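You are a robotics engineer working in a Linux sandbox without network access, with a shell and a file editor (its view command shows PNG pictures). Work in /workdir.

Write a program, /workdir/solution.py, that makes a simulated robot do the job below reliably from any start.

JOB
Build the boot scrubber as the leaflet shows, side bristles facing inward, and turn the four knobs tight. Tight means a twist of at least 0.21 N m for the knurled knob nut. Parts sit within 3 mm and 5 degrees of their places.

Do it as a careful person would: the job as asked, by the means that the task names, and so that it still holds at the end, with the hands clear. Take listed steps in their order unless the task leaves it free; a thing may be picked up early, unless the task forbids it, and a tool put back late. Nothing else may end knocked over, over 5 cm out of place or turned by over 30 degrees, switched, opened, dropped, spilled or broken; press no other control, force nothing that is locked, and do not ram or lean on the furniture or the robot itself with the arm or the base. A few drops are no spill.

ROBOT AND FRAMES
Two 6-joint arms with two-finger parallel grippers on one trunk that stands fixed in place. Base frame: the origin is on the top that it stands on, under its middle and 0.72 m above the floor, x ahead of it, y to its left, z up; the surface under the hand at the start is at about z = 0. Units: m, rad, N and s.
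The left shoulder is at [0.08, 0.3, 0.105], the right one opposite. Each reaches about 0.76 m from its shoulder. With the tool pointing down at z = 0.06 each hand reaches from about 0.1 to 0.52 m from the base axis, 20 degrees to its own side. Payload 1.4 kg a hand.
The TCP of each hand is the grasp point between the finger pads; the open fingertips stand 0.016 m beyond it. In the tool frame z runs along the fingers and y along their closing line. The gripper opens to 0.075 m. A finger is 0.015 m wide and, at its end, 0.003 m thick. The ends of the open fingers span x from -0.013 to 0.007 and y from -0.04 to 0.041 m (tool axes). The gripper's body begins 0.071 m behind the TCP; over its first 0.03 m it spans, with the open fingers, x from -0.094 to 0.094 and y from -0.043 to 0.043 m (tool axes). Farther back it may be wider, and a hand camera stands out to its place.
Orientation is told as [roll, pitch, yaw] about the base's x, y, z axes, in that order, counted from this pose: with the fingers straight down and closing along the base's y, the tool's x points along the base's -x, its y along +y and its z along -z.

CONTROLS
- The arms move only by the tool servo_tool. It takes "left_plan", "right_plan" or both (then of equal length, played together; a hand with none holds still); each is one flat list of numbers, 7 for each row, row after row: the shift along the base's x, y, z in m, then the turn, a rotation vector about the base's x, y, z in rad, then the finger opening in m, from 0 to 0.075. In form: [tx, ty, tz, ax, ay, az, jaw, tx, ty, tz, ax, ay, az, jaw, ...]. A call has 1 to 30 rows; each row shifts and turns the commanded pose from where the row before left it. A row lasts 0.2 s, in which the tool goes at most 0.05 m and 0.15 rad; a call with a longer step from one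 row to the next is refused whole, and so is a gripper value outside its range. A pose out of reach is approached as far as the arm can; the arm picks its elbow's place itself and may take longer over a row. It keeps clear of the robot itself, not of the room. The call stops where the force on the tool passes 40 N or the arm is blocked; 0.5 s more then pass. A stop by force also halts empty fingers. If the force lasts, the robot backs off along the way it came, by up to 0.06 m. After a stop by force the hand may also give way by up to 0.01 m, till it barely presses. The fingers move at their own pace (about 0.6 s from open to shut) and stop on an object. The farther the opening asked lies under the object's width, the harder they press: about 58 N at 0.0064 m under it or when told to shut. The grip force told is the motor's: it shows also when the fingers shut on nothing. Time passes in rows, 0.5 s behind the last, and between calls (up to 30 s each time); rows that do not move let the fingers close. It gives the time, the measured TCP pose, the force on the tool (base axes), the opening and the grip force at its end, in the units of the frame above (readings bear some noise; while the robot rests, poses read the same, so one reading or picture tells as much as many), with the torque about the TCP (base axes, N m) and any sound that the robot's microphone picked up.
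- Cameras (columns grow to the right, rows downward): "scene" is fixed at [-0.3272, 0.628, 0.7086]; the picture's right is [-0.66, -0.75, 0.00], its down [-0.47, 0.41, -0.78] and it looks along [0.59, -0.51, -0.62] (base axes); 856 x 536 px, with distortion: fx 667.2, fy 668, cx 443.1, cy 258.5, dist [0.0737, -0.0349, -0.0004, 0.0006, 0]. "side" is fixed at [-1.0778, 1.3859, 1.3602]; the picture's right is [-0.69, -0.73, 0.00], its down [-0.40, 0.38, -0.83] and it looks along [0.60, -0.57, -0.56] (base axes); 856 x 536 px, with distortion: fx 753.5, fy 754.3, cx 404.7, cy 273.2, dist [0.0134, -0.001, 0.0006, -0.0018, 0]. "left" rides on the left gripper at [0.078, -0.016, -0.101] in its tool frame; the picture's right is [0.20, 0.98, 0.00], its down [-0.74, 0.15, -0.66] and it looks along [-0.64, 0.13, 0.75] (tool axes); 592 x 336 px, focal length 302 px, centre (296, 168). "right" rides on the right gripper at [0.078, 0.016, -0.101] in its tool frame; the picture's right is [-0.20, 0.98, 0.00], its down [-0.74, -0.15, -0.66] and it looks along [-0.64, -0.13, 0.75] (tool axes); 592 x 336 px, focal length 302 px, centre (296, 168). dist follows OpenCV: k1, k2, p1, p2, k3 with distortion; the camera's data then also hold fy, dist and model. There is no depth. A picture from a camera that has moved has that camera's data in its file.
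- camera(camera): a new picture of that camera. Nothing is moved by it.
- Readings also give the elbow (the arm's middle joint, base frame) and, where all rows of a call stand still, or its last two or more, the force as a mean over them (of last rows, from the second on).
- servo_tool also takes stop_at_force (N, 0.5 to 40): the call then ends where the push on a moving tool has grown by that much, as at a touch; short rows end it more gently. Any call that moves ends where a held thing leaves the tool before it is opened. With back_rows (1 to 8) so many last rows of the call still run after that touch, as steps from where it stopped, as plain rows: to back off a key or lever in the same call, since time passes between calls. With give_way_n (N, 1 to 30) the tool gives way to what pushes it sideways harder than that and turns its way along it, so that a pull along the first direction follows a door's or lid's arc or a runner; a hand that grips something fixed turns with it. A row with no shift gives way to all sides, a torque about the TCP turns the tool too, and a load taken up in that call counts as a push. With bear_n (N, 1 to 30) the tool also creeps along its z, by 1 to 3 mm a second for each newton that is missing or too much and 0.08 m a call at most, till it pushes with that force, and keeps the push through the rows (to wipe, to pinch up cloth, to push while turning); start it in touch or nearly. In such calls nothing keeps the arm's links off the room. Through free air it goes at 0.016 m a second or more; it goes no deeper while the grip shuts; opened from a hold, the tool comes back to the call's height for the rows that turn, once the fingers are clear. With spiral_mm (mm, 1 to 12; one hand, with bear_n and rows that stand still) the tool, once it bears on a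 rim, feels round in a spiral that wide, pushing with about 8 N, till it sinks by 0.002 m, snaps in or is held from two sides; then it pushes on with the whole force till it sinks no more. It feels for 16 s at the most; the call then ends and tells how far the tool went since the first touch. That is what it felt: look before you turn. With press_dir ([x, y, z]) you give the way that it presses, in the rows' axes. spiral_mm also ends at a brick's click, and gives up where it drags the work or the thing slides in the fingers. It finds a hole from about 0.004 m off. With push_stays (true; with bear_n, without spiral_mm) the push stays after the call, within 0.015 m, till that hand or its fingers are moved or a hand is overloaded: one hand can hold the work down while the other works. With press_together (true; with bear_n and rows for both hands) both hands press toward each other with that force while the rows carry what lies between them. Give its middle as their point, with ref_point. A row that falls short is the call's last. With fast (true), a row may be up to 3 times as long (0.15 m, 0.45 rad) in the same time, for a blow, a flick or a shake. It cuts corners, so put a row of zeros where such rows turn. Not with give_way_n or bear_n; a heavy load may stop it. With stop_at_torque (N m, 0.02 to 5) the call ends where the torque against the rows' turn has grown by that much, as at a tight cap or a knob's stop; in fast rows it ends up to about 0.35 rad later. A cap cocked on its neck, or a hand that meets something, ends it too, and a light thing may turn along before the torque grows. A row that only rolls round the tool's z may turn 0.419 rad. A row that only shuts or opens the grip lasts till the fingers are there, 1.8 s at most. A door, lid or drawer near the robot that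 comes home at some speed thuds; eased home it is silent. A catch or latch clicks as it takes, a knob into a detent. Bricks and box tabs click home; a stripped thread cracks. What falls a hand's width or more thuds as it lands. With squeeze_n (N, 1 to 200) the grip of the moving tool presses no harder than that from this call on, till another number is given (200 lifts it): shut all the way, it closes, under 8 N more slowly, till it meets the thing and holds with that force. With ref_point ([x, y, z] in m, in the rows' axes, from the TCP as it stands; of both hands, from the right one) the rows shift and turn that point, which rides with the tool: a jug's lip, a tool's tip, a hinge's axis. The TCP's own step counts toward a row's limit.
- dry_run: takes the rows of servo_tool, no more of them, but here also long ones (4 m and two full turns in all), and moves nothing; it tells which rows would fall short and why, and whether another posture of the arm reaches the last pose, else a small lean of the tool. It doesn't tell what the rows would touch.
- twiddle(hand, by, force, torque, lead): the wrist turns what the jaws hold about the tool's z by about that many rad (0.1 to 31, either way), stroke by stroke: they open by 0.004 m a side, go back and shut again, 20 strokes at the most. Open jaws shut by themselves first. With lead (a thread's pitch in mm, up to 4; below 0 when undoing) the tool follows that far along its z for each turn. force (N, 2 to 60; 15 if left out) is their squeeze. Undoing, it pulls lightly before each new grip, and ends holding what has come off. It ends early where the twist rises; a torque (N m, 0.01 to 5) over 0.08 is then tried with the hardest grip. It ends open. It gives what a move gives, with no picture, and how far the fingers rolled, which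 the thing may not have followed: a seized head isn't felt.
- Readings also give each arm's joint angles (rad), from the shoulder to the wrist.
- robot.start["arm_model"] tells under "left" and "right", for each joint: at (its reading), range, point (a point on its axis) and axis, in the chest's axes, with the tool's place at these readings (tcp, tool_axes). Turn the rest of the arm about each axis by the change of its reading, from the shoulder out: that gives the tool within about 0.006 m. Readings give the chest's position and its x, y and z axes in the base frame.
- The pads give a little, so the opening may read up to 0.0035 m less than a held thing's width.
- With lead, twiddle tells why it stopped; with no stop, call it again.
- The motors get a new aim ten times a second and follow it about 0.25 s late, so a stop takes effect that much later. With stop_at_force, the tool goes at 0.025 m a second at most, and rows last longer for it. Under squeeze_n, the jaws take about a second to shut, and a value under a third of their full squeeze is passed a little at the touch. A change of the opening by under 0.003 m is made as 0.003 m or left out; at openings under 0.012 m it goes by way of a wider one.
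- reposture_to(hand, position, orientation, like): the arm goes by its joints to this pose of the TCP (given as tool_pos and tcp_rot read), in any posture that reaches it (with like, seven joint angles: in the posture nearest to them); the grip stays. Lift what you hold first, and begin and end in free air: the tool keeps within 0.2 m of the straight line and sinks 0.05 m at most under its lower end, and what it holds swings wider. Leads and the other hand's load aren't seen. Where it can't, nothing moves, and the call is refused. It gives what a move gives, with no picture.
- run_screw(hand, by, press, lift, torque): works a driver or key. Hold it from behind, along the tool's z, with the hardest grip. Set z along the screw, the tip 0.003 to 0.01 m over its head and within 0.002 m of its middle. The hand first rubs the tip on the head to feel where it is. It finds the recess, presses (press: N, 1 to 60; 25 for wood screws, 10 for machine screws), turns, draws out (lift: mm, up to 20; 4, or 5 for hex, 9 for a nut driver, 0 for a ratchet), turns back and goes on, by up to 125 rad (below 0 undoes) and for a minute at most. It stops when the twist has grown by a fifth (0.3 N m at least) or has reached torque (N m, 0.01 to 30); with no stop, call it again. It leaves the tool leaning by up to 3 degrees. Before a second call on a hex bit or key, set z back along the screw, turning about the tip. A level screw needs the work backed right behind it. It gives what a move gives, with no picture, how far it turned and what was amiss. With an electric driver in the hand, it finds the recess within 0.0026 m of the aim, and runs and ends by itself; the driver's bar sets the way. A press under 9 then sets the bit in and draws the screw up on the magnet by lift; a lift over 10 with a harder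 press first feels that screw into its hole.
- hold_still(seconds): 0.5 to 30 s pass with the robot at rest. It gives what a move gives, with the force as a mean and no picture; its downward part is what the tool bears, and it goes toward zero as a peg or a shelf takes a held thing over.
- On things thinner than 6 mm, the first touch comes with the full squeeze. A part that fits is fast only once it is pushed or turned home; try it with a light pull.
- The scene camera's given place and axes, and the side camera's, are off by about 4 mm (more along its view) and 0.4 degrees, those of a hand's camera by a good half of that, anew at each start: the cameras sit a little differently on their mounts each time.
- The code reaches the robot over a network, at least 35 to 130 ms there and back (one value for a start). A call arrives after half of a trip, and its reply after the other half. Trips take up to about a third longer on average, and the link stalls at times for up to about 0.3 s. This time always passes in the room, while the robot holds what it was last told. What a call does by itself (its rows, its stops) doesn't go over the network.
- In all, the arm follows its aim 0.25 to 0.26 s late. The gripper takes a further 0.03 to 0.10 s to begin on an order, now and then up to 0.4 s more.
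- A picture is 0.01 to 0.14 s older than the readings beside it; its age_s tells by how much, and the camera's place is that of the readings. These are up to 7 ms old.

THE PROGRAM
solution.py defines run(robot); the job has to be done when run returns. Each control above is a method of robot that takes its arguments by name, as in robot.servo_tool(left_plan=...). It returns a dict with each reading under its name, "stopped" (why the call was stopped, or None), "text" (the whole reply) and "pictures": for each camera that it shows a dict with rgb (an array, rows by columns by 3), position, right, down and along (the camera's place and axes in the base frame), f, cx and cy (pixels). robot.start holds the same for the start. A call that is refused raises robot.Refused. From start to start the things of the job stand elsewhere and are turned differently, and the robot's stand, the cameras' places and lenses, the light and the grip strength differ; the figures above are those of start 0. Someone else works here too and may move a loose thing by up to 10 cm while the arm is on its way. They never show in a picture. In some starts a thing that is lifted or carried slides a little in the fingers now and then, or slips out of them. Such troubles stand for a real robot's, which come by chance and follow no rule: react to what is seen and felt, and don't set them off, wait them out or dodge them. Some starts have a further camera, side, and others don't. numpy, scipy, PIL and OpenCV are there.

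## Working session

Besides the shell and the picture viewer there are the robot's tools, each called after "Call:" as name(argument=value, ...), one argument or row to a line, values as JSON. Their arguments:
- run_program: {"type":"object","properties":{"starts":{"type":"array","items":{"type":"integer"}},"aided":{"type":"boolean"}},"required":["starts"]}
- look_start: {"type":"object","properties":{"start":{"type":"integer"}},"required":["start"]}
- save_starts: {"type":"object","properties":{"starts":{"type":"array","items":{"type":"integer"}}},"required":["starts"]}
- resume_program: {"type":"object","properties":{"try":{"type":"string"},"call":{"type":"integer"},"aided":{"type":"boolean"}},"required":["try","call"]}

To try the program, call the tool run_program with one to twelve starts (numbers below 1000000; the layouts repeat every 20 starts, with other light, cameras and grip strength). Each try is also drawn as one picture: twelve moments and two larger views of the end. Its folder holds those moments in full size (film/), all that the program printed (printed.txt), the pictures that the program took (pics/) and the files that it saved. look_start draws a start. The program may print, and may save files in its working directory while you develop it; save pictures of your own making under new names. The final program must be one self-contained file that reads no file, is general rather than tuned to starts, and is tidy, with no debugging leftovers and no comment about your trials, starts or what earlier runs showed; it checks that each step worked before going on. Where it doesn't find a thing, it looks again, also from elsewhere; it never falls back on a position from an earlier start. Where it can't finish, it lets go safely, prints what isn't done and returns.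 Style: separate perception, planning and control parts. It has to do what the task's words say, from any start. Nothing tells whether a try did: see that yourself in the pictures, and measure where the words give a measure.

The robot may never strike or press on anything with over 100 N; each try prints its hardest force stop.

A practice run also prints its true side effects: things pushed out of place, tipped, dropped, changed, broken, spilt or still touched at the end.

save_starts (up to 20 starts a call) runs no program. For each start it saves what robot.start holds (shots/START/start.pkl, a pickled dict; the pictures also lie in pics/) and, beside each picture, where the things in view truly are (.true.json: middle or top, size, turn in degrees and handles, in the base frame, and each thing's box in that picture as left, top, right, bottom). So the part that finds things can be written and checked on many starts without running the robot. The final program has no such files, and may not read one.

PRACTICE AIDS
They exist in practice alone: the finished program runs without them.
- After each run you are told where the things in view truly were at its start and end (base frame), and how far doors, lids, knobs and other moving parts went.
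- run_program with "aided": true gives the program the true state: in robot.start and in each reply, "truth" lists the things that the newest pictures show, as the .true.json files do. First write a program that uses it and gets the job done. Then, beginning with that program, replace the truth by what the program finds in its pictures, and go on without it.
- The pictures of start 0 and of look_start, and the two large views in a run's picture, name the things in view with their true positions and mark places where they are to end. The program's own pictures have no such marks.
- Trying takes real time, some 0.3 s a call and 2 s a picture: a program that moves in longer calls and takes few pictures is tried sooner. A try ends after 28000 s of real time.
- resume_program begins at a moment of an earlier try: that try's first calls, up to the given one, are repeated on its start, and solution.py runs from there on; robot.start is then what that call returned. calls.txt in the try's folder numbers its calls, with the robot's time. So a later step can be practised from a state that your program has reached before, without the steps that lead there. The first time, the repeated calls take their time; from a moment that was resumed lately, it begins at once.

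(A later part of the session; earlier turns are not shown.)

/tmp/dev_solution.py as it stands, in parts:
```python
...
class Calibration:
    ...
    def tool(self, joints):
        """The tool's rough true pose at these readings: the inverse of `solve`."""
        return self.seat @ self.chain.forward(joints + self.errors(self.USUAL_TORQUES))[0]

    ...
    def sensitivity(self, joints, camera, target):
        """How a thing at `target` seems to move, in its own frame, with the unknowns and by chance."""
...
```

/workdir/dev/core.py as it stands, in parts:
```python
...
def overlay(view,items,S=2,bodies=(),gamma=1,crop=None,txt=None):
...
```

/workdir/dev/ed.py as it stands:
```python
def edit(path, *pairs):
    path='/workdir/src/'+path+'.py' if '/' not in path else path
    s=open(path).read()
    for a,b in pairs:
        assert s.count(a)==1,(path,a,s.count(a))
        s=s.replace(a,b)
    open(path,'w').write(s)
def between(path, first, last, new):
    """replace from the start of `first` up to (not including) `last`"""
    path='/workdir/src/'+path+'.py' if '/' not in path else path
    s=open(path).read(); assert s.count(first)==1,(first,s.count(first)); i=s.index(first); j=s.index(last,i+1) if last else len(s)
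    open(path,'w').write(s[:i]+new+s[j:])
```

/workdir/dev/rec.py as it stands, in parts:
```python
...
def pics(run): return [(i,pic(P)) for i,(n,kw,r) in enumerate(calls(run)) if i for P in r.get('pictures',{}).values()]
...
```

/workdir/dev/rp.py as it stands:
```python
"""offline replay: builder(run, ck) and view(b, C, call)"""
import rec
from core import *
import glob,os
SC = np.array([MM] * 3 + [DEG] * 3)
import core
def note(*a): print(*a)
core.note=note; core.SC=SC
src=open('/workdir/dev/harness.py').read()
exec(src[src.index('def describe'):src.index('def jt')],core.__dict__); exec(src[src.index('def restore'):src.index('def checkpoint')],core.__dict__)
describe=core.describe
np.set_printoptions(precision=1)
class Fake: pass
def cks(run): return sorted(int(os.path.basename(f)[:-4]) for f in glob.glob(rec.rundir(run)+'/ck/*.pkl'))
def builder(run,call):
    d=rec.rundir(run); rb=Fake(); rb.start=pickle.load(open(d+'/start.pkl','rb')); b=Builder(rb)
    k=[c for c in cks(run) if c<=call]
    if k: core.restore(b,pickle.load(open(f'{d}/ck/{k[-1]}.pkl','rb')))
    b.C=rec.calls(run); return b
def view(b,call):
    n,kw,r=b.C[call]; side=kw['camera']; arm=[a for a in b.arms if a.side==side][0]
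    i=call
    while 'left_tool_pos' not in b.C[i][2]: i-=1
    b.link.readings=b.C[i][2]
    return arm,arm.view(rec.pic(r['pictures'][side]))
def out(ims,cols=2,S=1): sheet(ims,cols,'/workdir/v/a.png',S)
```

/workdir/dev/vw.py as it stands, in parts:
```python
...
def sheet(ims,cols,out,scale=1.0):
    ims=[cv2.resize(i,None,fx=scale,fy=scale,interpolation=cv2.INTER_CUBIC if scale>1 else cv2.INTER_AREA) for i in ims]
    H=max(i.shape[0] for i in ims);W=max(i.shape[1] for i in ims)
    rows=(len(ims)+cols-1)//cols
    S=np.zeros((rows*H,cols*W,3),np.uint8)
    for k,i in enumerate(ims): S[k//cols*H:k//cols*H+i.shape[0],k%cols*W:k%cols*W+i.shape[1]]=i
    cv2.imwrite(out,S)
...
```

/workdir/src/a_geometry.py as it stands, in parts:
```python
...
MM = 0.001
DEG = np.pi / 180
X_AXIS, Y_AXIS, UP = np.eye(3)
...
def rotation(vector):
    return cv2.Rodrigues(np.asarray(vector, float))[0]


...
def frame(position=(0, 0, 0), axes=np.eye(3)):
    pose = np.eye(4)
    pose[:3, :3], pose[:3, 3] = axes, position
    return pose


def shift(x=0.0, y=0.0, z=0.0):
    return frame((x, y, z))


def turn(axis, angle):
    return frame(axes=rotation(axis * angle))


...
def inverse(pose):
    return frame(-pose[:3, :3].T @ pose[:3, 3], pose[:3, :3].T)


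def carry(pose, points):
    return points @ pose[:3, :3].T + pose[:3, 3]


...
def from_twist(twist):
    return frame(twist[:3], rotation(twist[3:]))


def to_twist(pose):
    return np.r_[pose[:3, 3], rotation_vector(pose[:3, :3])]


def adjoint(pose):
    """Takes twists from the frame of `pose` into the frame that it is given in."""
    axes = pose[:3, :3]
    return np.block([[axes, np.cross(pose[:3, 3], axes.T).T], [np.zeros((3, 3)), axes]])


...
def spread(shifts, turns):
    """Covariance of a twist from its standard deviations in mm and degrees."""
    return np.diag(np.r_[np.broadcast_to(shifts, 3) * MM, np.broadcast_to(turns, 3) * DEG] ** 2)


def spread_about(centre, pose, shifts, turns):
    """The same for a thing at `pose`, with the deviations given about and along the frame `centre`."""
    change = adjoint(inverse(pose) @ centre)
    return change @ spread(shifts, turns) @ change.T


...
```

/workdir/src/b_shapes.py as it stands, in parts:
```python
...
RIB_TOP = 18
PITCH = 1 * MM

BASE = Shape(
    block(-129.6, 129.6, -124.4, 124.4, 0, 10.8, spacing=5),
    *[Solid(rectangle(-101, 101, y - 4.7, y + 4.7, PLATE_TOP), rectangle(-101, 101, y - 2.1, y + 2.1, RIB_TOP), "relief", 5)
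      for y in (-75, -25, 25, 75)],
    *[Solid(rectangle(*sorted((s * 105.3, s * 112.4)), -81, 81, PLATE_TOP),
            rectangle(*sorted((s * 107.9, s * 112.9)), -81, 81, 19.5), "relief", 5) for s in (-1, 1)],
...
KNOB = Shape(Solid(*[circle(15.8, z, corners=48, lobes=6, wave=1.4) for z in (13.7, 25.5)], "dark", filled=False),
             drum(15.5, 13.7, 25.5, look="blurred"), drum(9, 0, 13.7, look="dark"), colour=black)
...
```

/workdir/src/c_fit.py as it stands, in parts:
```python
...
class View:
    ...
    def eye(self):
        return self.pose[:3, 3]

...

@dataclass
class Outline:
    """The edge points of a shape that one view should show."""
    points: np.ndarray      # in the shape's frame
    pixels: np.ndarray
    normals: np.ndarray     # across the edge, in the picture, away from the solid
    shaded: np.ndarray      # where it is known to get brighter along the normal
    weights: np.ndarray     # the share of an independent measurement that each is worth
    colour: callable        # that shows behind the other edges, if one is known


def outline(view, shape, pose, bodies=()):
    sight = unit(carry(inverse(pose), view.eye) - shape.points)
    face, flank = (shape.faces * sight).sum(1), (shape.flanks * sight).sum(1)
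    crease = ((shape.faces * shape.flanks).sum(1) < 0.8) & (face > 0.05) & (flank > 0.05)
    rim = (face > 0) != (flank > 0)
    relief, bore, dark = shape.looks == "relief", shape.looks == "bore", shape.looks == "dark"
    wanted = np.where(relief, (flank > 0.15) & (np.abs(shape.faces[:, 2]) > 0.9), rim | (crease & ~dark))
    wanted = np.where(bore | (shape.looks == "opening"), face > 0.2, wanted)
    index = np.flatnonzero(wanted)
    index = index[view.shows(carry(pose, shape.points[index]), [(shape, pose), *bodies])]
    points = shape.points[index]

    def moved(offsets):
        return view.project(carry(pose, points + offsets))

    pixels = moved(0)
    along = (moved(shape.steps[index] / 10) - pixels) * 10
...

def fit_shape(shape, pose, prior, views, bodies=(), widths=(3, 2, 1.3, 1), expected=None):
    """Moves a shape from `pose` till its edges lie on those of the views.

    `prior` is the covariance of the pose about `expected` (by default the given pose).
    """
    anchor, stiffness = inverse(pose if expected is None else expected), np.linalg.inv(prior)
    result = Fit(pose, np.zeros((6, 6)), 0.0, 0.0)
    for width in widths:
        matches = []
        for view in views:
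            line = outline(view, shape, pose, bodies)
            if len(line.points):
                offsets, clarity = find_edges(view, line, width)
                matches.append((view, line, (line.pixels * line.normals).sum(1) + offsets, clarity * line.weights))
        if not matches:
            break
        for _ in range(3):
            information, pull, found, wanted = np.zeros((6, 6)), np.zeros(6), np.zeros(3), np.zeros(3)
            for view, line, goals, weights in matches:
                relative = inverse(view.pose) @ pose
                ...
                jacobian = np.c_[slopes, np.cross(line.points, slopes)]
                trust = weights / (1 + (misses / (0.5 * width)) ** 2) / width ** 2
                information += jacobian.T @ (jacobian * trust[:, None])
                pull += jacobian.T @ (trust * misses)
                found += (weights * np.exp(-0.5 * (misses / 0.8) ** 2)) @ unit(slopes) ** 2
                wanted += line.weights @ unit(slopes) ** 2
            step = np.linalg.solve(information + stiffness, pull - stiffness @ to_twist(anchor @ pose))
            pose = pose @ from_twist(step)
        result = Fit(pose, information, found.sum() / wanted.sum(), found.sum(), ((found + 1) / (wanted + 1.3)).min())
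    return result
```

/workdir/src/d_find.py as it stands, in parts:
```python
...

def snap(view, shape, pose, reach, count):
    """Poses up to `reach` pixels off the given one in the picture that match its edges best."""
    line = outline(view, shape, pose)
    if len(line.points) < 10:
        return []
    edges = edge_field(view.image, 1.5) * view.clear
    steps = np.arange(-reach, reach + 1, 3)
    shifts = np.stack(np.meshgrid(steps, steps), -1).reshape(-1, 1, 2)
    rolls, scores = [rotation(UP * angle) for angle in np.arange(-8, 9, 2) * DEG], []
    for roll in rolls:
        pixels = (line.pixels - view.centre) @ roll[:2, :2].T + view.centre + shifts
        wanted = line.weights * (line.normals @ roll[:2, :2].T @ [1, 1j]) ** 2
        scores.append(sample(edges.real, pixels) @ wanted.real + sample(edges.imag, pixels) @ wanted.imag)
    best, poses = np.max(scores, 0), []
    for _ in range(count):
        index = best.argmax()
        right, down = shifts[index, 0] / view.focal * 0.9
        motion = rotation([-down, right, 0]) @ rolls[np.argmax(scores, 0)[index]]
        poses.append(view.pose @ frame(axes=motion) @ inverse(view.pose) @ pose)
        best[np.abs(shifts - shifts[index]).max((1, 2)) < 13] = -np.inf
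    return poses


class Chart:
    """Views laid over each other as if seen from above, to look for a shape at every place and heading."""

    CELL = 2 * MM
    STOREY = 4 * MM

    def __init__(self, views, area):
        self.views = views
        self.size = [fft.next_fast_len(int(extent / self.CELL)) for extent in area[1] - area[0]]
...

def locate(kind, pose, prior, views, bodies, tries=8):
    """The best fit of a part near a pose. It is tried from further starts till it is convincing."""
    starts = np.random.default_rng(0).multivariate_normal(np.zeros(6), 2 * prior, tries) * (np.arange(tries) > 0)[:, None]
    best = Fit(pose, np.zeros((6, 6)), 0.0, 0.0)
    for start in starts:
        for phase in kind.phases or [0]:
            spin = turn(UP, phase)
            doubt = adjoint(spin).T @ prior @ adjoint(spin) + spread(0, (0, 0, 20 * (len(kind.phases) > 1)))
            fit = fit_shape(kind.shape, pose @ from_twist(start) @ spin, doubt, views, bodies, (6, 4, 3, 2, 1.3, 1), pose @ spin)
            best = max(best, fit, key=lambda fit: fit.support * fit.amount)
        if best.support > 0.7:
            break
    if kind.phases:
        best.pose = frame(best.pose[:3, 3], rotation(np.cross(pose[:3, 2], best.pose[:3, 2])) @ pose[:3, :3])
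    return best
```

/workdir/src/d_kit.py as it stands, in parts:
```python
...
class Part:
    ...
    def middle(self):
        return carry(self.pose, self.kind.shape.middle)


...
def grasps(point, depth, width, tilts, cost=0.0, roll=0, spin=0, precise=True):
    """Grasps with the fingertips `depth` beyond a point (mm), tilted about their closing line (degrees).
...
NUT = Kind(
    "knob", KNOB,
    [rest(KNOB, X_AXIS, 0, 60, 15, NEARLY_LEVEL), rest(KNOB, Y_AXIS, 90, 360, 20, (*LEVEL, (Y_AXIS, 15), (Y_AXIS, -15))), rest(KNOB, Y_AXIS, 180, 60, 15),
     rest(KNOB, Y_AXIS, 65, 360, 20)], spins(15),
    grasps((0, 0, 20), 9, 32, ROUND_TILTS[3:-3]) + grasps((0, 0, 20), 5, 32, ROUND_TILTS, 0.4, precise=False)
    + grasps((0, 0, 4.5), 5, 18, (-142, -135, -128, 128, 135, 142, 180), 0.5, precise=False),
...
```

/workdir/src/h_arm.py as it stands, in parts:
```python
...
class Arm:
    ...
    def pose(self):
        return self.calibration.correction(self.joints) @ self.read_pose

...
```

```bash
cd /workdir; awk '/PICK.*knob/{f=1} f' runs/017_start2/notes.txt | grep -v "travel\|checkpoint" | sed 's/^\[ *\([0-9]*\)[^]]*\]/\1/' | tr -s ' ' | cut -c1-120 | tail -n +91 | grep -v " base \| turn " | head -60; cat dev/t18.py; grep -n "def overlay" -A14 dev/core.py dev/vw.py | head -40
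```

```text
572 line [[0.6, 1.7, -1.4]] [-3.2 0.6 0.1]
576 load knob 0.51 28 [-1.4 0.4 2.8 0.5 1. -0.2]
576 line [[-0.4, 3.2, -2.2]] [-0.7 -0.6 0.1]
580 load knob 0.57 26 [-2.2 0.3 2.4 1.1 4.4 -0.5]
580 line [[-2.5, -0.9, -2.8]] [-4.8 -0.5 0.1]
584 load knob 0.61 34 [-1.4 0.4 1.1 1.5 2.4 -0.7]
584 line [[1.3, 2.1, -0.3]] [-2.2 -1.6 0. ]
588 load knob 0.55 27 [ 0.1 0.2 -0.3 0.2 0.4 -0.1]
588 peck knob [-1. 0.1] seen [0.4] at [-1.1 -0.4]
590 load knob 0.55 29 [ 0.7 0.3 -0.5 -0.3 -1.5 0.1]
590 line [[-0.9, 2.2, 3.3]] [ 1.8 -0.1 0.2]
592 load knob 0.55 26 [-0.3 -0.4 0.4 0. 1.3 -0. ]
592 line [[1.1, -0.8, 0.1]] [-1.3 -0.1 0. ]
594 load knob 0.56 30 [ 4.2 -0.6 -4.1 -2.4 -8.9 1. ]
594 line [[-0.8, -1.6, 2.6]] [8.5 2.6 0.1]
597 load knob 0.58 27 [-2.6 0.2 4.4 1.2 6.2 -0.6]
597 line [[1.5, 1.2, -2.9]] [-6.4 -1.4 0. ]
600 load knob 0.57 27 [-1.1 0.5 0.4 0.9 2.7 -0.4]
600 line [[-1.2, -0.1, -0.3]] [-2.6 -0.7 -0.3]
603 load knob 0.58 29 [-0.1 -0.2 -0.3 0.2 0.1 -0.1]
603 peck knob [-0.3 -2.4] seen [-0.3] at [ 0.1 -2.6]
605 load knob 0.54 26 [-0.1 -0.2 -0.4 0.2 0.1 -0.1]
605 line [[0.2, -3.7, 1.8]] [-0.2 -0.6 0.1]
608 load knob 0.56 30 [ 0.5 0.5 0.4 0. -0.6 -0. ]
608 line [[-0.1, -0.3, -0.3]] [0.8 0.1 0.1]
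610 load knob 0.53 25 [-0.1 -0.1 0.2 0.2 -0.8 -0.1]
610 peck knob [0.3 2.4] seen [3.9] at [0.1 2.3]
613 load knob 0.79 38 [ 0.1 -0.3 0.1 -0.2 -1.1 0.1]
613 pull -3.9447479898215425 124.8857654589524
617 stroke right 4 -187.5 239.99999999999997
619 knob 0.92 49 [-0.9 0.3 -0.6] true [236.8 -42.8 124. ]
648 knob 0.86 49 [-0.1 -0.5 -0.4] true [236.8 -42.8 120.7]
678 knob 0.86 47 [ 0.1 -0.3 -0.2] true [236.8 -42.9 117.5]
696 TEXT ['stopped in row 29 (right hand): the torque grew by the amount asked; the commanded pose is now the measured o
698 knob 0.95 48 [ 0.9 -0.7 -1. ] true [237.1 -43.6 114.7]
699 PICK right knob [ 481.6 -349. 19.8] yaw 11 tilt 0 grasp 6 cost 0.8 0.3
699 rise right 12.00000000000001
702 confirm knob 0.93 36 [ 0.6 -0.6 0.1] [ 0. -0. 0.]
704 confirm knob 0.8 51 [-0.1 -0.5 -0.7] [ 0. -0.2 -0. ]
705 down [-2.1 1.3 -1.2 0.1 0.1 -0. ]
706 shut 31.0 32.0
708 load knob 0.77 44 [-2.2 0. -2.3 -0.1 -0.9 0.1]
708 TO True [407.3 -43.1 128.4] 0.5
710 load knob 0.8 45 [-0.4 -0.1 0.4 0.1 0.2 -0. ]
714 load knob 0.81 45 [ 0.1 0. -0.2 -0. -0. 0. ]
714 line [[-1.5, 1.4, -0.4]] [0.4 0.4 0.3]
716 load knob 0.78 43 [-0.2 0. -0. -0.1 -0.1 0. ]
716 line [[-0.3, 0.5, 0.2]] [0.2 0.2 0.2]
718 load knob 0.8 45 [ 0. 0. -0. -0. -0.1 0. ]
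718 line [[-0.4, 0.6, 0.4]] [0.3 0.1 0.3]
720 load knob 0.8 45 [ 0. -0.1 0.4 0.1 0.1 -0. ]
721 rise right 12.00000000000001
729 confirm knob 0.81 49 [ 0.5 -1.2 -0.7] [ 0.1 -0.1 0. ]
731 follow 0.76 159 [-1. 8.6 -0.6 0.5 0. 0.1]
733 follow 0.59 154 [ 0.4 -0.6 0.9 -0.1 0.6 -0.1]
735 follow 0.53 105 [ 2.7 -5.5 -0.9 -0.1 0.1 -0.9]
737 follow 0.56 137 [ 0.6 0.9 -0.4 0.6 -0.2 -0.2]
740 follow 0.38 71 [ 7.9 7.3 0.7 0.2 -0. 0.3]
742 follow 0.45 114 [15.2 12.1 2.4 -0.2 -0.6 -0.6]
744 follow 0.29 45 [-14.2 7.4 0.8 -0. 0.1 -0.2]
from rp import *
ims=[]
for run,cs,g in (('017_start2',(495,497,514,610,710),6),('017_start1',(687,695,725),6)):
  for c in cs:
    b=builder(run,c); held=inverse(NUT.grasps[5 if c==725 else g].pose)
    arm,v=view(b,c); tool=arm.pose
    prior=spread_about(np.eye(4),held,np.array([3,1.4,3]),np.array([1,1,1]))
    fit=locate(NUT,tool@held,prior,[v],[])
    best=max((fit_shape(KNOB,fit.pose@turn(UP,a*DEG),spread(1,(0.5,0.5,10)),[v]) for a in range(0,60,10)),key=lambda f:f.support)
    print(c,round(fit.support,2),round(fit.amount),to_twist(inverse(tool)@fit.pose@inverse(held))/SC, round(best.support,2),to_twist(inverse(tool)@best.pose@inverse(held))[:3]/MM)
    ims.append(overlay(v,[(KNOB,best.pose)],S=4,crop=(235,70,365,190),gamma=0.55,txt=c))
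out(ims,4)
dev/core.py:9:def overlay(view,items,S=2,bodies=(),gamma=1,crop=None,txt=None):
dev/core.py-10-    im=np.clip(255*(view.image[:,:,::-1]/255)**gamma,0,255).astype(np.uint8); im=cv2.resize(im,None,fx=S,fy=S,interpolation=cv2.INTER_CUBIC)
dev/core.py-11-    for k,(shape,pose) in enumerate(items):
dev/core.py-12-        ln=outline(view,shape,pose,list(bodies)+[b for j,b in enumerate(items) if j!=k])
dev/core.py-13-        if not len(ln.points): continue
dev/core.py-14-        off,cl=find_edges(view,ln,1)
dev/core.py-15-        for p,o,c in zip(ln.pixels,off,cl): cv2.circle(im,tuple(np.round(((p+.5)*S-.5)*16).astype(int)),14,(0,255,0) if (abs(o)<1 and c>.3) else (255,0,255),-1,cv2.LINE_AA,4)
dev/core.py-16-    if crop is not None: im=im[int(crop[1]*S):int(crop[3]*S),int(crop[0]*S):int(crop[2]*S)].copy()
dev/core.py-17-    if txt is not None: cv2.putText(im,str(txt),(3,im.shape[0]-6),0,0.6,(0,255,255),2)
dev/core.py-18-    return im
dev/core.py-19-def wire(im,view,shape,pose,S=1,col=(0,255,255)):
dev/core.py-20-    for so in shape.solids:
dev/core.py-21-        X=carry(pose,so.points); X=X[(X-view.eye)@view.pose[:3,2]>0.01]
dev/core.py-22-        for p in view.project(X):
dev/core.py-23-            if abs(p).max()<3000: cv2.circle(im,tuple(np.round(((p+.5)*S-.5)*16).astype(int)),12,col,-1,cv2.LINE_AA,4)
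```

```bash
cd /workdir/dev; cat > t20.py <<'E'
from rp import *
ims=[]
for run,cs,g in (('017_start2',(495,500,523,610,613),6),('017_start1',(525,530,542,550,553),6),('017_start2',(708,714),6)):
  for c in cs:
    b=builder(run,c); held=inverse(NUT.grasps[g].pose)
    arm,v=view(b,c); tool=arm.pose
    prior=spread_about(np.eye(4),held,np.array([3,1.4,3]),np.array([.5,.5,.5]))
    fit=locate(NUT,tool@held,prior,[v],[])
    best=max((fit_shape(KNOB,fit.pose@turn(UP,a*DEG),spread(3,(0.3,0.3,10)),[v]) for a in range(0,60,10)),key=lambda f:f.support)
    cov=np.linalg.inv(best.information[:3,:3]); 
    print(c,round(fit.support,2),round(fit.amount),to_twist(inverse(tool)@fit.pose@inverse(held))/SC, round(best.support,2),to_twist(inverse(tool)@best.pose@inverse(held))[:3]/MM, np.sqrt(np.linalg.eigvalsh(cov))/MM)
    ims.append(overlay(v,[(KNOB,best.pose)],S=4,crop=(245,70,355,185),gamma=0.5,txt=c))
out(ims,4)
E
python t20.py
```

```text
495 0.81 39 [-0.2 -0.3 -2.5 -0.  -0.2  0. ] 0.8 [-0.5 -1.7 -2.5] [0.1 0.1 0.7]
500 0.55 26 [-0.1  0.1 -2.3 -0.  -0.2  0. ] 0.54 [-0.2 -1.4 -2.5] [0.1 0.1 0.9]
523 0.55 27 [-0.3 -0.2 -2.   0.  -0.2 -0. ] 0.57 [-0.4 -1.7 -2.2] [0.1 0.1 0.9]
610 0.46 22 [-0.6 -0.  -1.5  0.  -0.1 -0. ] 0.45 [-0.8 -1.4 -1.6] [0.1 0.2 1. ]
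613 0.58 28 [-0.4 -0.2 -2.1 -0.  -0.3  0. ] 0.58 [-0.7 -1.7 -2.1] [0.1 0.2 0.9]
525 0.81 46 [-1.3  0.3 -1.4 -0.1 -0.2  0. ] 0.82 [-1.6 -1.2 -1.3] [0.1 0.1 0.6]
530 0.55 31 [-1.6  0.4 -1.6 -0.  -0.2  0. ] 0.58 [-1.6 -1.1 -2. ] [0.1 0.1 0.9]
542 0.55 31 [-1.5  0.2 -1.2 -0.1 -0.2  0. ] 0.54 [-1.8 -1.3 -1.1] [0.1 0.1 0.9]
550 0.52 29 [-1.   0.2 -1.7 -0.1 -0.2  0. ] 0.5 [-1.2 -1.2 -1.7] [0.1 0.1 0.9]
553 0.64 39 [-1.3  0.6 -1.3 -0.2 -0.3  0.1] 0.66 [-1.9 -0.8 -0.7] [0.1 0.1 0.7]
708 0.76 45 [-0.1  0.1 -1.4 -0.1 -0.2  0. ] 0.82 [-0.2 -0.7 -1.4] [0.1 0.1 0.7]
714 0.81 47 [-0.4 -0.  -1.1 -0.  -0.2  0. ] 0.81 [-0.4 -0.7 -1.1] [0.1 0.1 0.7]
```

View /workdir/v/a.png

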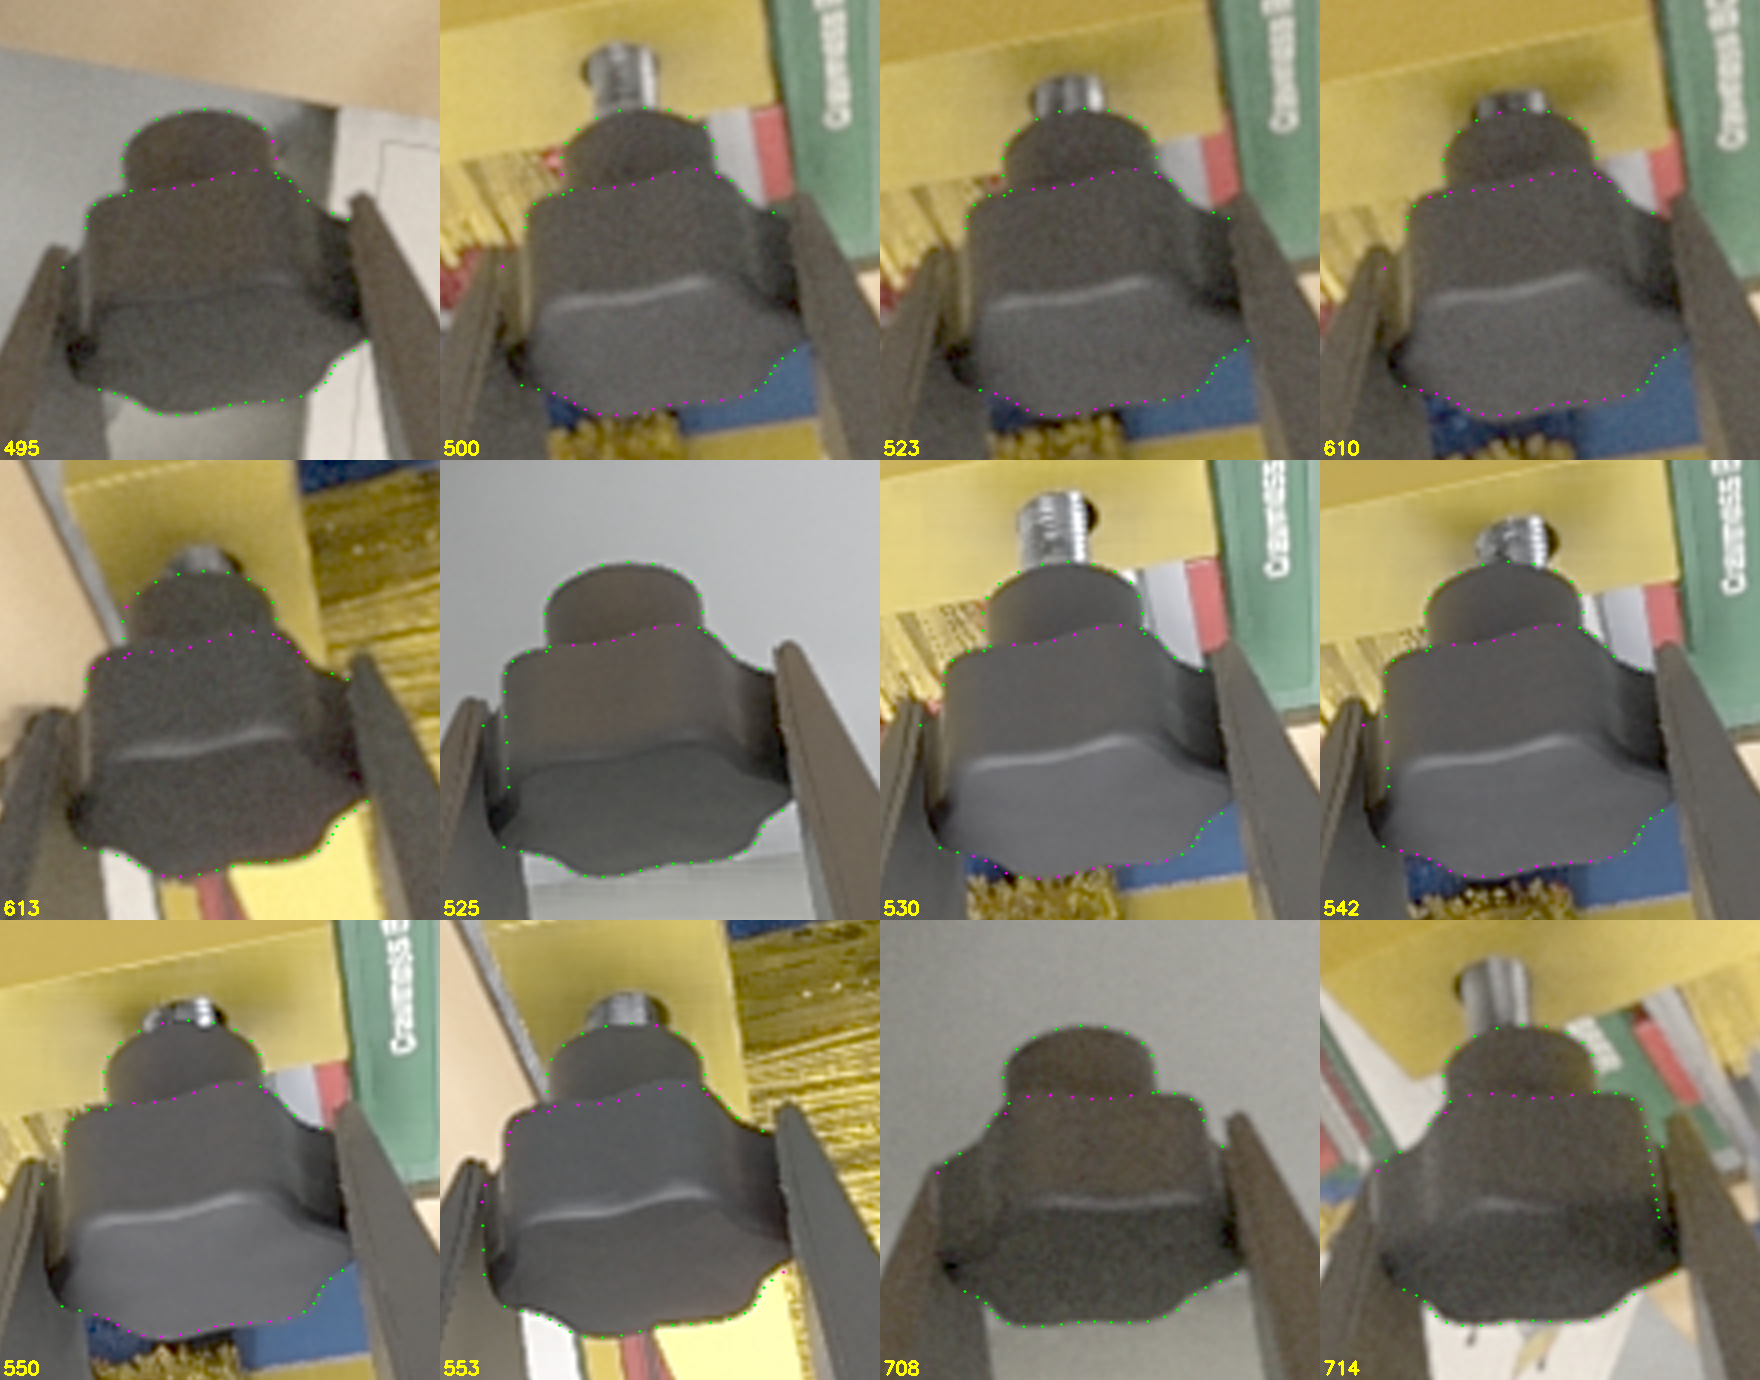

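```bash
cd /workdir; awk '$2>=211 && $2<=275' runs/017_start1/notes.txt | grep -v "travel\|checkpoint\|  base\|confirm" | sed 's/^\[ *\([0-9]*\)[^]]*\]/\1/' | tr -s ' ' | cut -c1-150 | head -70
```

```text
211 VERIFY scraper bar 0.79 260 [-0.2 -0.4 1.3] [0.7 2.3]
211 PICK left scraper bar [289.7 495. 25.1] yaw -0 tilt 0 grasp 12 cost 2.2 0.4
216 down [ 0. -0. 0.1 -0.1 -0.2 -0.1]
217 shut 3.3 3.0
219 load scraper bar 0.66 87 [-2.2 0.3 1.7 -0.2 -1.2 0.5]
219 TO True [420.9 62.1 36. ] 1.9
221 load scraper bar 0.72 91 [ 0.3 -0.4 -0. 0.2 2.8 -0.5]
225 load scraper bar 0.79 98 [ 0.1 -0.4 0.6 0. 0.4 -0. ]
225 line [[-0.7, -1.3, -1.1], [-1.0, -1.3, -1.7]] [ 0.2 0.3 -0.1]
227 load scraper bar 0.75 93 [ 0.4 0.2 -0.4 -0.2 1. 0.2]
227 line [[0.7, 2.2, 1.3], [0.9, 2.2, -1.8]] [ 0.9 -0.3 0.1]
230 load scraper bar 0.68 81 [ 0.8 -0.2 -0. -0.7 2.2 0.1]
230 line [[-0.2, 2.2, 3.1], [0.8, 2.4, -5.1]] [ 2.4 -0.9 0.3]
233 load scraper bar 0.67 78 [ 0.4 -0.3 0.2 -0.3 0. 0.6]
233 line [[-1.1, -0.7, -0.1], [-1.1, -0.7, -0.4]] [ 0.1 -0.5 0. ]
235 load scraper bar 0.67 78 [-0.3 0.1 -0.6 -0.2 -0. 0.1]
235 line [[0.1, 0.1, 0.4], [-0.2, 0.1, 2.0]] [-0.4 -0.2 -0.1]
237 load scraper bar 0.77 89 [-0.1 0.3 -0.2 0.9 -2.6 -1.1]
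237 peck scraper bar [0. 0.] seen [12.5 2.2] at [ 0.5 -0.3]
239 load scraper bar 0.71 84 [-0.1 -0.4 0.9 -0.3 1.8 0.5]
239 line [[0.5, -0.5, 0.9], [0.6, -0.5, 5.0]] [-1.2 0.7 0. ]
241 load scraper bar 0.73 87 [-0.2 0.1 -0.2 -0.1 -0.4 0.3]
241 line [[2.3, 2.4, -0.4], [2.7, 2.4, 0.6]] [-0.3 -0.1 0.1]
245 load scraper bar 0.73 89 [-0.2 0.3 -0.5 0.6 -1.6 -0.7]
245 line [[-1.7, -2.2, -1.3], [-1.3, -2.1, 3.2]] [-1.3 0.9 0.1]
248 load scraper bar 0.67 80 [ 0.6 -0.3 0.2 -0.6 1.8 0.4]
248 line [[1.0, 1.6, 2.5], [0.9, 1.7, -3.7]] [ 1.8 -0.7 -0. ]
251 load scraper bar 0.75 88 [-0.3 0.5 -0.2 0.4 -1.5 -0.6]
251 line [[-1.3, -2.1, -1.6], [-1.5, -2.1, 2.6]] [-1.2 0.4 -0.1]
256 load scraper bar 0.77 95 [-0.3 -0.2 0.3 0.3 -0.4 0.1]
256 peck scraper bar [0. 0.] seen [12.1 11. ] at [ 0.8 -0.1]
257 lower 51 [-15.3 -1. -20.5 -1.7 -1.3 1.2] 25.5 [ 0.2 0.4 11.1]
259 lower 55 [-13. -0. -16.7 -1.4 -1.5 0.9] 21.1 [ 3.1 0.6 10.5]
261 lower 54 [-15.3 -0.9 -17.1 -1.3 -1.6 1.1] 22.7 [0.2 1.6 9.5]
263 lower 55 [-14.9 -1.2 -16.3 -1.4 -1.6 1.1] 21.9 [ 3.2 1.6 12.1]
265 lower 54 [-15.2 -1.2 -16.6 -1.3 -1.5 1.1] 22.3 [1.3 0.9 9.1]
267 lower 53 [-15. -0.6 -18.1 -1.5 -1.8 1.2] 23.4 [0.6 0.7 9.8]
269 lower 55 [-14.9 -1.1 -16.1 -1.4 -1.2 1.1] 21.7 [-0.1 0.9 7.6]
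271 lower 54 [-3.9 -0.5 -6.3 -0.7 -0.7 0.7] 7.4 [0.4 0. 0.5]
272 lower 31 [-1.7 -0.3 -2.7 -0.3 -0.5 0.4] 3.2 [0.8 0.1 0.4]
273 lower 4 [-1.7 -0.3 -2.9 -0.3 -0.6 0.5] 3.4 [-0.4 0. 0.8]
274 lower -2 [-1.9 -0.4 -3.4 -0.4 -0.6 0.5] 3.9 [-1. -0.2 -1.1]
```

```bash
cd /workdir/dev; python - <<'E'
import rec,cv2,numpy as np
from core import *
P=dict(rec.pics('017_start1'))
ims=[]
for c in (219,221,227,230,245,248,251,256):
    im=P[c]['rgb'][:,:,::-1][0:200,200:420]; im=cv2.resize(np.ascontiguousarray(im),None,fx=2,fy=2,interpolation=cv2.INTER_CUBIC)
    for y in range(0,400,40): cv2.line(im,(0,y),(12,y),(0,255,255),1)
    cv2.putText(im,str(c),(3,390),0,.6,(0,255,255),2); ims.append(im)
sheet(ims,4,'/workdir/v/a.png',1)
E
```

```text
(no output)
```

View /workdir/v/a.png

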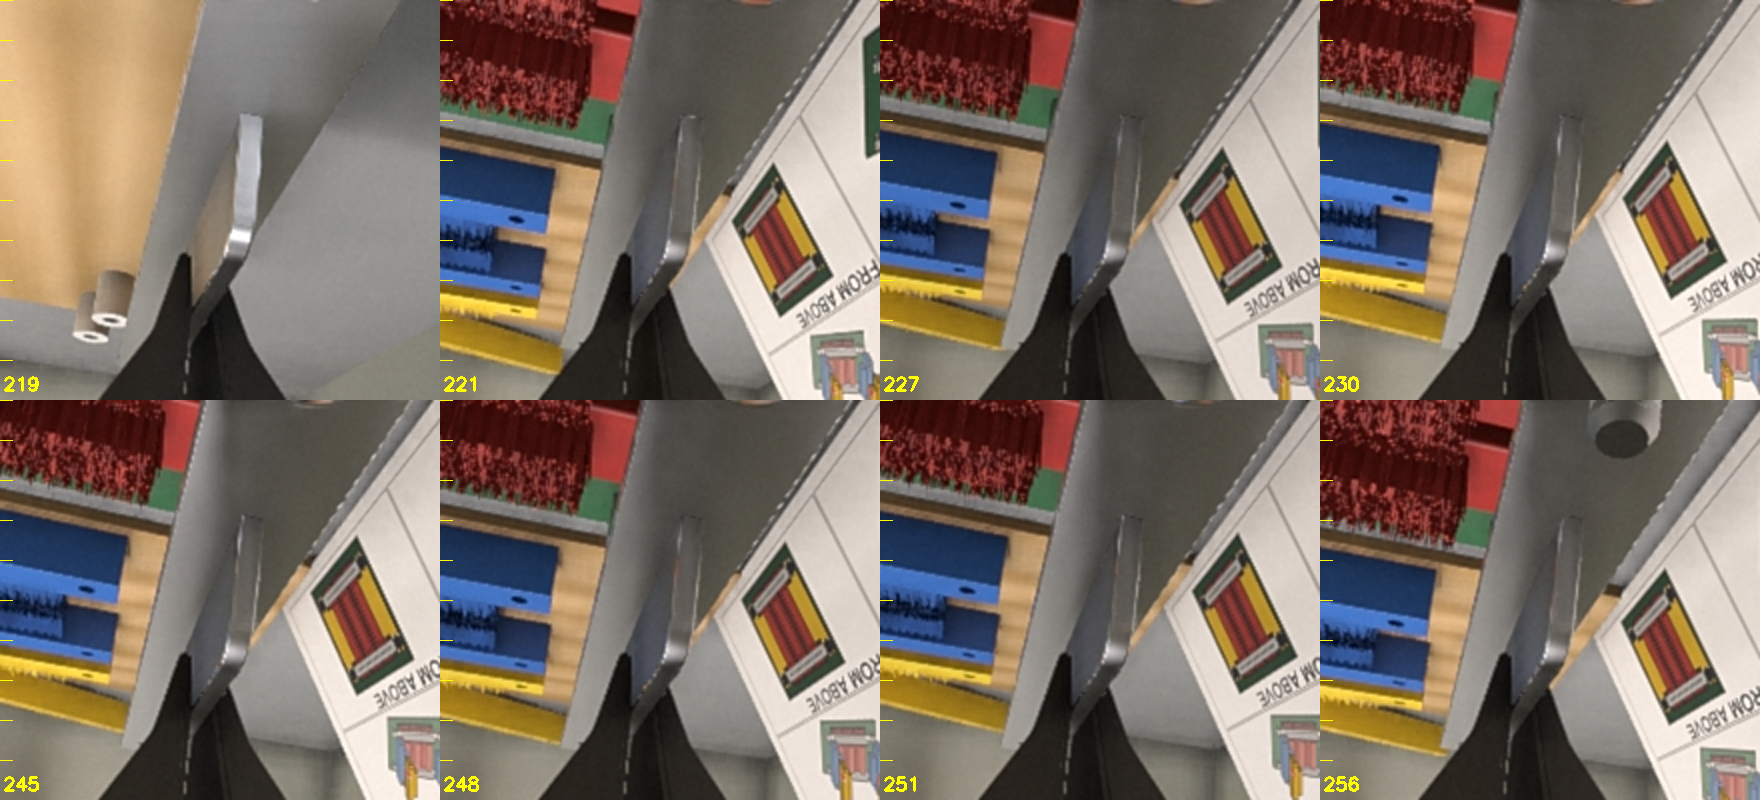

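```bash
cd /workdir/dev; cp -r ../src ../src_017; python - <<'E'
from ed import *
edit('b_shapes',("PITCH = 1 * MM","PITCH = 1.25 * MM"))
between('c_fit','@dataclass\nclass Fit:','def fit_shape','''@dataclass
class Fit:
    pose: np.ndarray
    information: np.ndarray     # what the pictures tell about a twist in the shape's frame
    found: np.ndarray           # the edge points that are there, by the shape's axis that they lie across
    wanted: np.ndarray          # those that should be
    merit: float = 0.0          # of a find in a search

    @property
    def amount(self):
        return self.found.sum()

    @property
    def support(self):
        """The share of the expected edges that are there."""
        return self.amount / max(self.wanted.sum(), 1e-9)

    @property
    def weakest(self):
        """That share across the axis where it is least."""
        return ((self.found + 1) / (self.wanted + 1.3)).min()


NARROW, WIDE = (4, 3, 2, 1.3, 1, 1), (6, 4, 3, 2, 1.3, 1, 1)        # pixels within which edges are sought, round by round


''')
edit('c_fit',("widths=(3, 2, 1.3, 1), expected=None","widths=NARROW, expected=None"),
 ("Fit(pose, np.zeros((6, 6)), 0.0, 0.0)","Fit(pose, np.zeros((6, 6)), np.zeros(3), np.zeros(3))"),
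 ("Fit(pose, information, found.sum() / wanted.sum(), found.sum(), ((found + 1) / (wanted + 1.3)).min())","Fit(pose, information, found, wanted)"))
edit('d_find',('def snap(view, shape, pose, reach, count):','def snap(view, shape, pose, bodies, reach, count):'),
 ('    line = outline(view, shape, pose)\n','    line = outline(view, shape, pose, bodies)\n'),
 ('class Chart:','''class Assembly:
    """The scrubber's base with the side brushes that are on it, to be fitted to a view as one."""

    PLAY = spread((0.6, 0.6, 0.3), (0.5, 0.15, 0.3))    # of a brush on its studs

    def __init__(self, base, parts):
        self.base = base
        brushes = [part for part in parts if part.fitted and part.kind.shape.vivid and len(part.kind.holes)]
        self.pieces = [(brush.kind.shape, inverse(base) @ brush.pose, self.PLAY, [part.body for part in parts if part is not brush])
                       for brush in sorted(brushes, key=lambda brush: -brush.middle[2])]
        self.pieces.append((BASE, np.eye(4), 0, [part.body for part in parts]))

    def fit(self, view, doubt, start=None):
        """The base's pose, of which `doubt` is the covariance beforehand. Each piece that shows narrows it for the next."""
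        pose, found, wanted = self.base, 0, 0
        for shape, place, play, bodies in self.pieces:
            change = adjoint(inverse(place))
            prior = change @ doubt @ change.T + play
            first, widths = (pose, NARROW) if start is None else (start, WIDE)
            fit = fit_shape(shape, first @ place, prior, [view], bodies, widths, pose @ place)
            found, wanted = found + fit.found, wanted + fit.wanted
            if fit.support > 0.65 and fit.amount > 15 or shape is BASE:
                gain = doubt @ change.T @ np.linalg.inv(prior)
                pose, start = pose @ from_twist(gain @ to_twist(inverse(pose @ place) @ fit.pose)), None
                doubt = doubt - gain @ (prior - np.linalg.inv(fit.information + np.linalg.inv(prior))) @ gain.T
        return Fit(pose, fit.information, found, wanted)

    def search(self, view, doubt, reach):
        """The best fit that lies within `reach` pixels of where the base is expected."""
        starts = [pose @ inverse(place) for shape, place, _, bodies in self.pieces
                  for pose in snap(view, shape, self.base @ place, bodies, reach, 3 if shape is BASE else 1)]
        return max((self.fit(view, doubt, start) for start in [self.base, *starts]), key=lambda fit: fit.support)


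class Chart:'''))
between('d_find','def locate(',None,'''def locate(kind, pose, prior, views, bodies, tries=8):
    """The best fit of a part near a pose. It is tried from further starts till it is convincing."""
    starts = np.random.default_rng(0).multivariate_normal(np.zeros(6), 2 * prior, tries) * (np.arange(tries) > 0)[:, None]
    fits = []
    for start in starts:
        for phase in kind.phases or [0]:
            spin = turn(UP, phase)
            doubt = adjoint(spin).T @ prior @ adjoint(spin) + spread(0, (0, 0, 20 * (len(kind.phases) > 1)))
            fits.append(fit_shape(kind.shape, pose @ from_twist(start) @ spin, doubt, views, bodies, WIDE, pose @ spin))
        best = max(fits, key=lambda fit: fit.support * fit.amount)
        if best.support > 0.7:
            break
    if kind.phases:
        best.pose = frame(best.pose[:3, 3], rotation(np.cross(pose[:3, 2], best.pose[:3, 2])) @ pose[:3, :3])
    return best


''')
E
cat core.py | head -9; cat > t21.py <<'E'
from rp import *
import time
# fused against plain base fits in the late stage
for run,cs in (('017_start2',(497,500,504,507,510,512,514,523,529,547,605,608,610,613,619,648)),('017_start1',(527,530,533,535,537,539,542,548,550,553,560,584,607,629))):
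  for c in cs:
    b=builder(run,c); arm,v=view(b,c); base=b.scene.base
    parts=[p for p in b.scene.parts if p.kind is not NUT]
    tool=arm.pose; line=''
    if arm.opening<0.035:
        held=inverse(NUT.grasps[6].pose)
        fit=locate(NUT,tool@held,spread_about(np.eye(4),held,np.array([2,1.2,2]),np.array([.5,.5,.5])),[v],[],1); v.riders.append((KNOB,fit.pose))
    else:
        k=[p for p in b.scene.parts if p.kind is NUT and p.fitted][0]; 
        fit=locate(NUT,shift(z=(arm.pose@inverse(NUT.grasps[5].pose))[2,3]-k.pose[2,3] if c not in (619,560) else 0)@k.pose,spread((2,2,2),(.5,.5,0)),[v],[],4); v.riders.append((KNOB,fit.pose))
    doubt=4*arm.calibration.sensitivity(arm.joints,v.pose,base)[1]+spread(1.2,(0.12,0.12,0.2))
    f0=fit_shape(BASE,base,doubt,[v],[p.body for p in parts]); t=time.time(); f1=Assembly(base,parts).fit(v,doubt); t=time.time()-t
    stud=np.array([-85,-100,128.4])*MM
    e=[(carry(inverse(f.pose),fit.pose[:3,3])-stud)/MM for f in (f0,f1)]
    print(c,'plain',round(f0.support,2),round(f0.amount),e[0],'fused',round(f1.support,2),round(f1.amount),e[1],'none',(carry(inverse(base),fit.pose[:3,3])-stud)/MM,round(t,2))
E
python t21.py
```

```text
import glob,sys
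sys.path.insert(0,'/workdir/dev')
for f in sorted(glob.glob('/workdir/src/[a-y]_*.py')): exec(compile(open(f).read(),f,'exec'))
from vw import sheet,bgr,load
import pickle,time
np.set_printoptions(linewidth=200,suppress=True,precision=3)
def camT(P): return frame(P['position'],Rotation.from_matrix(np.array([P['right'],P['down'],P['along']]).T).as_matrix())
def toolT(r,h): return frame(r[h+'_tool_pos'],Rotation.from_euler('xyz',r[h+'_tcp_rot']).as_matrix()@TOOL_DOWN)
def overlay(view,items,S=2,bodies=(),gamma=1,crop=None,txt=None):
497 plain 0.75 113 [ 1.1 -0.3 32.1] fused 0.82 370 [ 0.9 -0.3 31.7] none [ 0.5  1.  32.9] 0.18
500 plain 0.78 90 [-1.   0.6  3.7] fused 0.8 373 [-1.   0.5  2.8] none [-0.8  1.3  4.1] 0.1
504 plain 0.83 72 [-0.3  0.5  3.4] fused 0.72 362 [-0.4 -0.3  2.2] none [0.6 0.2 3.4] 0.1
507 plain 0.81 74 [ 1.2 -0.1  2.8] fused 0.81 361 [ 1.  -1.2  1.3] none [ 1.2 -0.5  2.4] 0.14
510 plain 0.83 79 [1.  0.4 2.6] fused 0.82 371 [ 0.9 -1.   1.2] none [0.6 0.1 2.3] 0.15
512 plain 0.83 82 [0.2 0.1 2.8] fused 0.82 367 [ 0.3 -1.3  1.2] none [ 0.1 -0.4  2.7] 0.15
514 plain 0.82 87 [ 0.3 -0.1 -0.9] fused 0.8 369 [ 0.2 -1.3 -1.4] none [-0.5  0.1 -0.7] 0.15
523 plain 0.84 69 [-0.5  0.7 -0.3] fused 0.71 354 [-0.6 -0.5 -1.4] none [ 0.2  0.2 -0.8] 0.16
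529 plain 0.8 80 [ 0.2 -0.3 -0.8] fused 0.78 370 [ 0.1 -1.5 -1.5] none [ 0.3 -0.8 -0.7] 0.12
547 plain 0.77 84 [-0.8  0.4 -0.1] fused 0.8 364 [-0.9 -0.  -1.4] none [-0.6  0.7 -0.2] 0.17
605 plain 0.79 85 [ 0.6 -0.6  4.6] fused 0.73 379 [ 0.4 -1.6  3.9] none [ 0.9 -1.   5.3] 0.18
608 plain 0.82 73 [0.3 2.2 2.7] fused 0.75 370 [0.3 2.  2.6] none [0.6 2.6 3.7] 0.17
610 plain 0.76 81 [ 0.   2.5 -4.3] fused 0.8 360 [ 0.   1.4 -5. ] none [ 0.   2.3 -4.1] 0.1
613 plain 0.61 29 [ 0.9  0.  -3.9] fused 0.71 133 [ 0.2 -0.3 -4.1] none [ 1.  -0.5 -3.5] 0.14
619 plain 0.77 82 [-0.6  0.3 -4.4] fused 0.72 198 [-0.6  0.2 -4.5] none [-0.9  0.3 -4.1] 0.08
648 plain 0.72 65 [-0.5  0.3 -7.7] fused 0.63 166 [-0.5  0.2 -7.8] none [-0.1 -0.5 -7.3] 0.07
527 plain 0.81 107 [ 1.8 -2.6 26.1] fused 0.85 384 [ 2.1 -2.7 25.7] none [ 0.5 -1.8 27. ] 0.1
530 plain 0.92 99 [-0.4 -0.2  4.4] fused 0.89 398 [-0.  -0.5  3.5] none [-1.   0.5  4.6] 0.1
533 plain 0.89 93 [-0.7 -0.1  3.6] fused 0.89 405 [-0.4 -0.8  2.6] none [-1.3 -0.1  3.5] 0.1
535 plain 0.83 88 [0.1 0.6 3.6] fused 0.87 395 [0.4 0.1 2.8] none [-0.   0.7  3.5] 0.11
537 plain 0.83 91 [-0.   0.6  3.7] fused 0.78 397 [0.1 0.3 2.7] none [0.1 0.2 3.6] 0.11
539 plain 0.83 90 [0.  0.2 3.7] fused 0.78 398 [ 0.4 -0.3  2.8] none [ 0.2 -0.2  3.7] 0.1
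542 plain 0.85 90 [ 1.5 -0.2  0.8] fused 0.88 393 [ 1.8 -1.1 -0.1] none [0.7 0.1 0.5] 0.1
548 plain 0.85 88 [0.2 0.1 2.9] fused 0.76 388 [ 0.7 -0.5  1.9] none [ 0.2 -0.2  2.9] 0.1
550 plain 0.87 88 [-0.1  0.3 -2.4] fused 0.77 388 [ 0.3 -0.4 -3.4] none [-0.1 -0.3 -2.6] 0.1
553 plain 0.66 28 [ 0.3 -0.1 -3.2] fused 0.7 134 [ 0.1 -0.2 -3.1] none [ 0.3  0.1 -2.5] 0.08
560 plain 0.93 21 [ 0.2 -0.3 -3. ] fused 0.86 196 [ 0.3 -0.6 -3.4] none [ 0.1 -0.6 -3.3] 0.08
584 plain 0.93 44 [-0.  0. -5.] fused 0.88 231 [ 0.  -0.  -5.7] none [-1.   0.1 -5.1] 0.1
607 plain 0.94 45 [ 0.   0.  -7.2] fused 0.84 232 [ 0.1 -0.  -7.8] none [-1.1 -0.  -7.4] 0.08
629 plain 0.92 44 [ 0.   0.1 -9.2] fused 0.83 230 [  0.1   0.1 -10. ] none [-1.1  0.1 -9.3] 0.08
```

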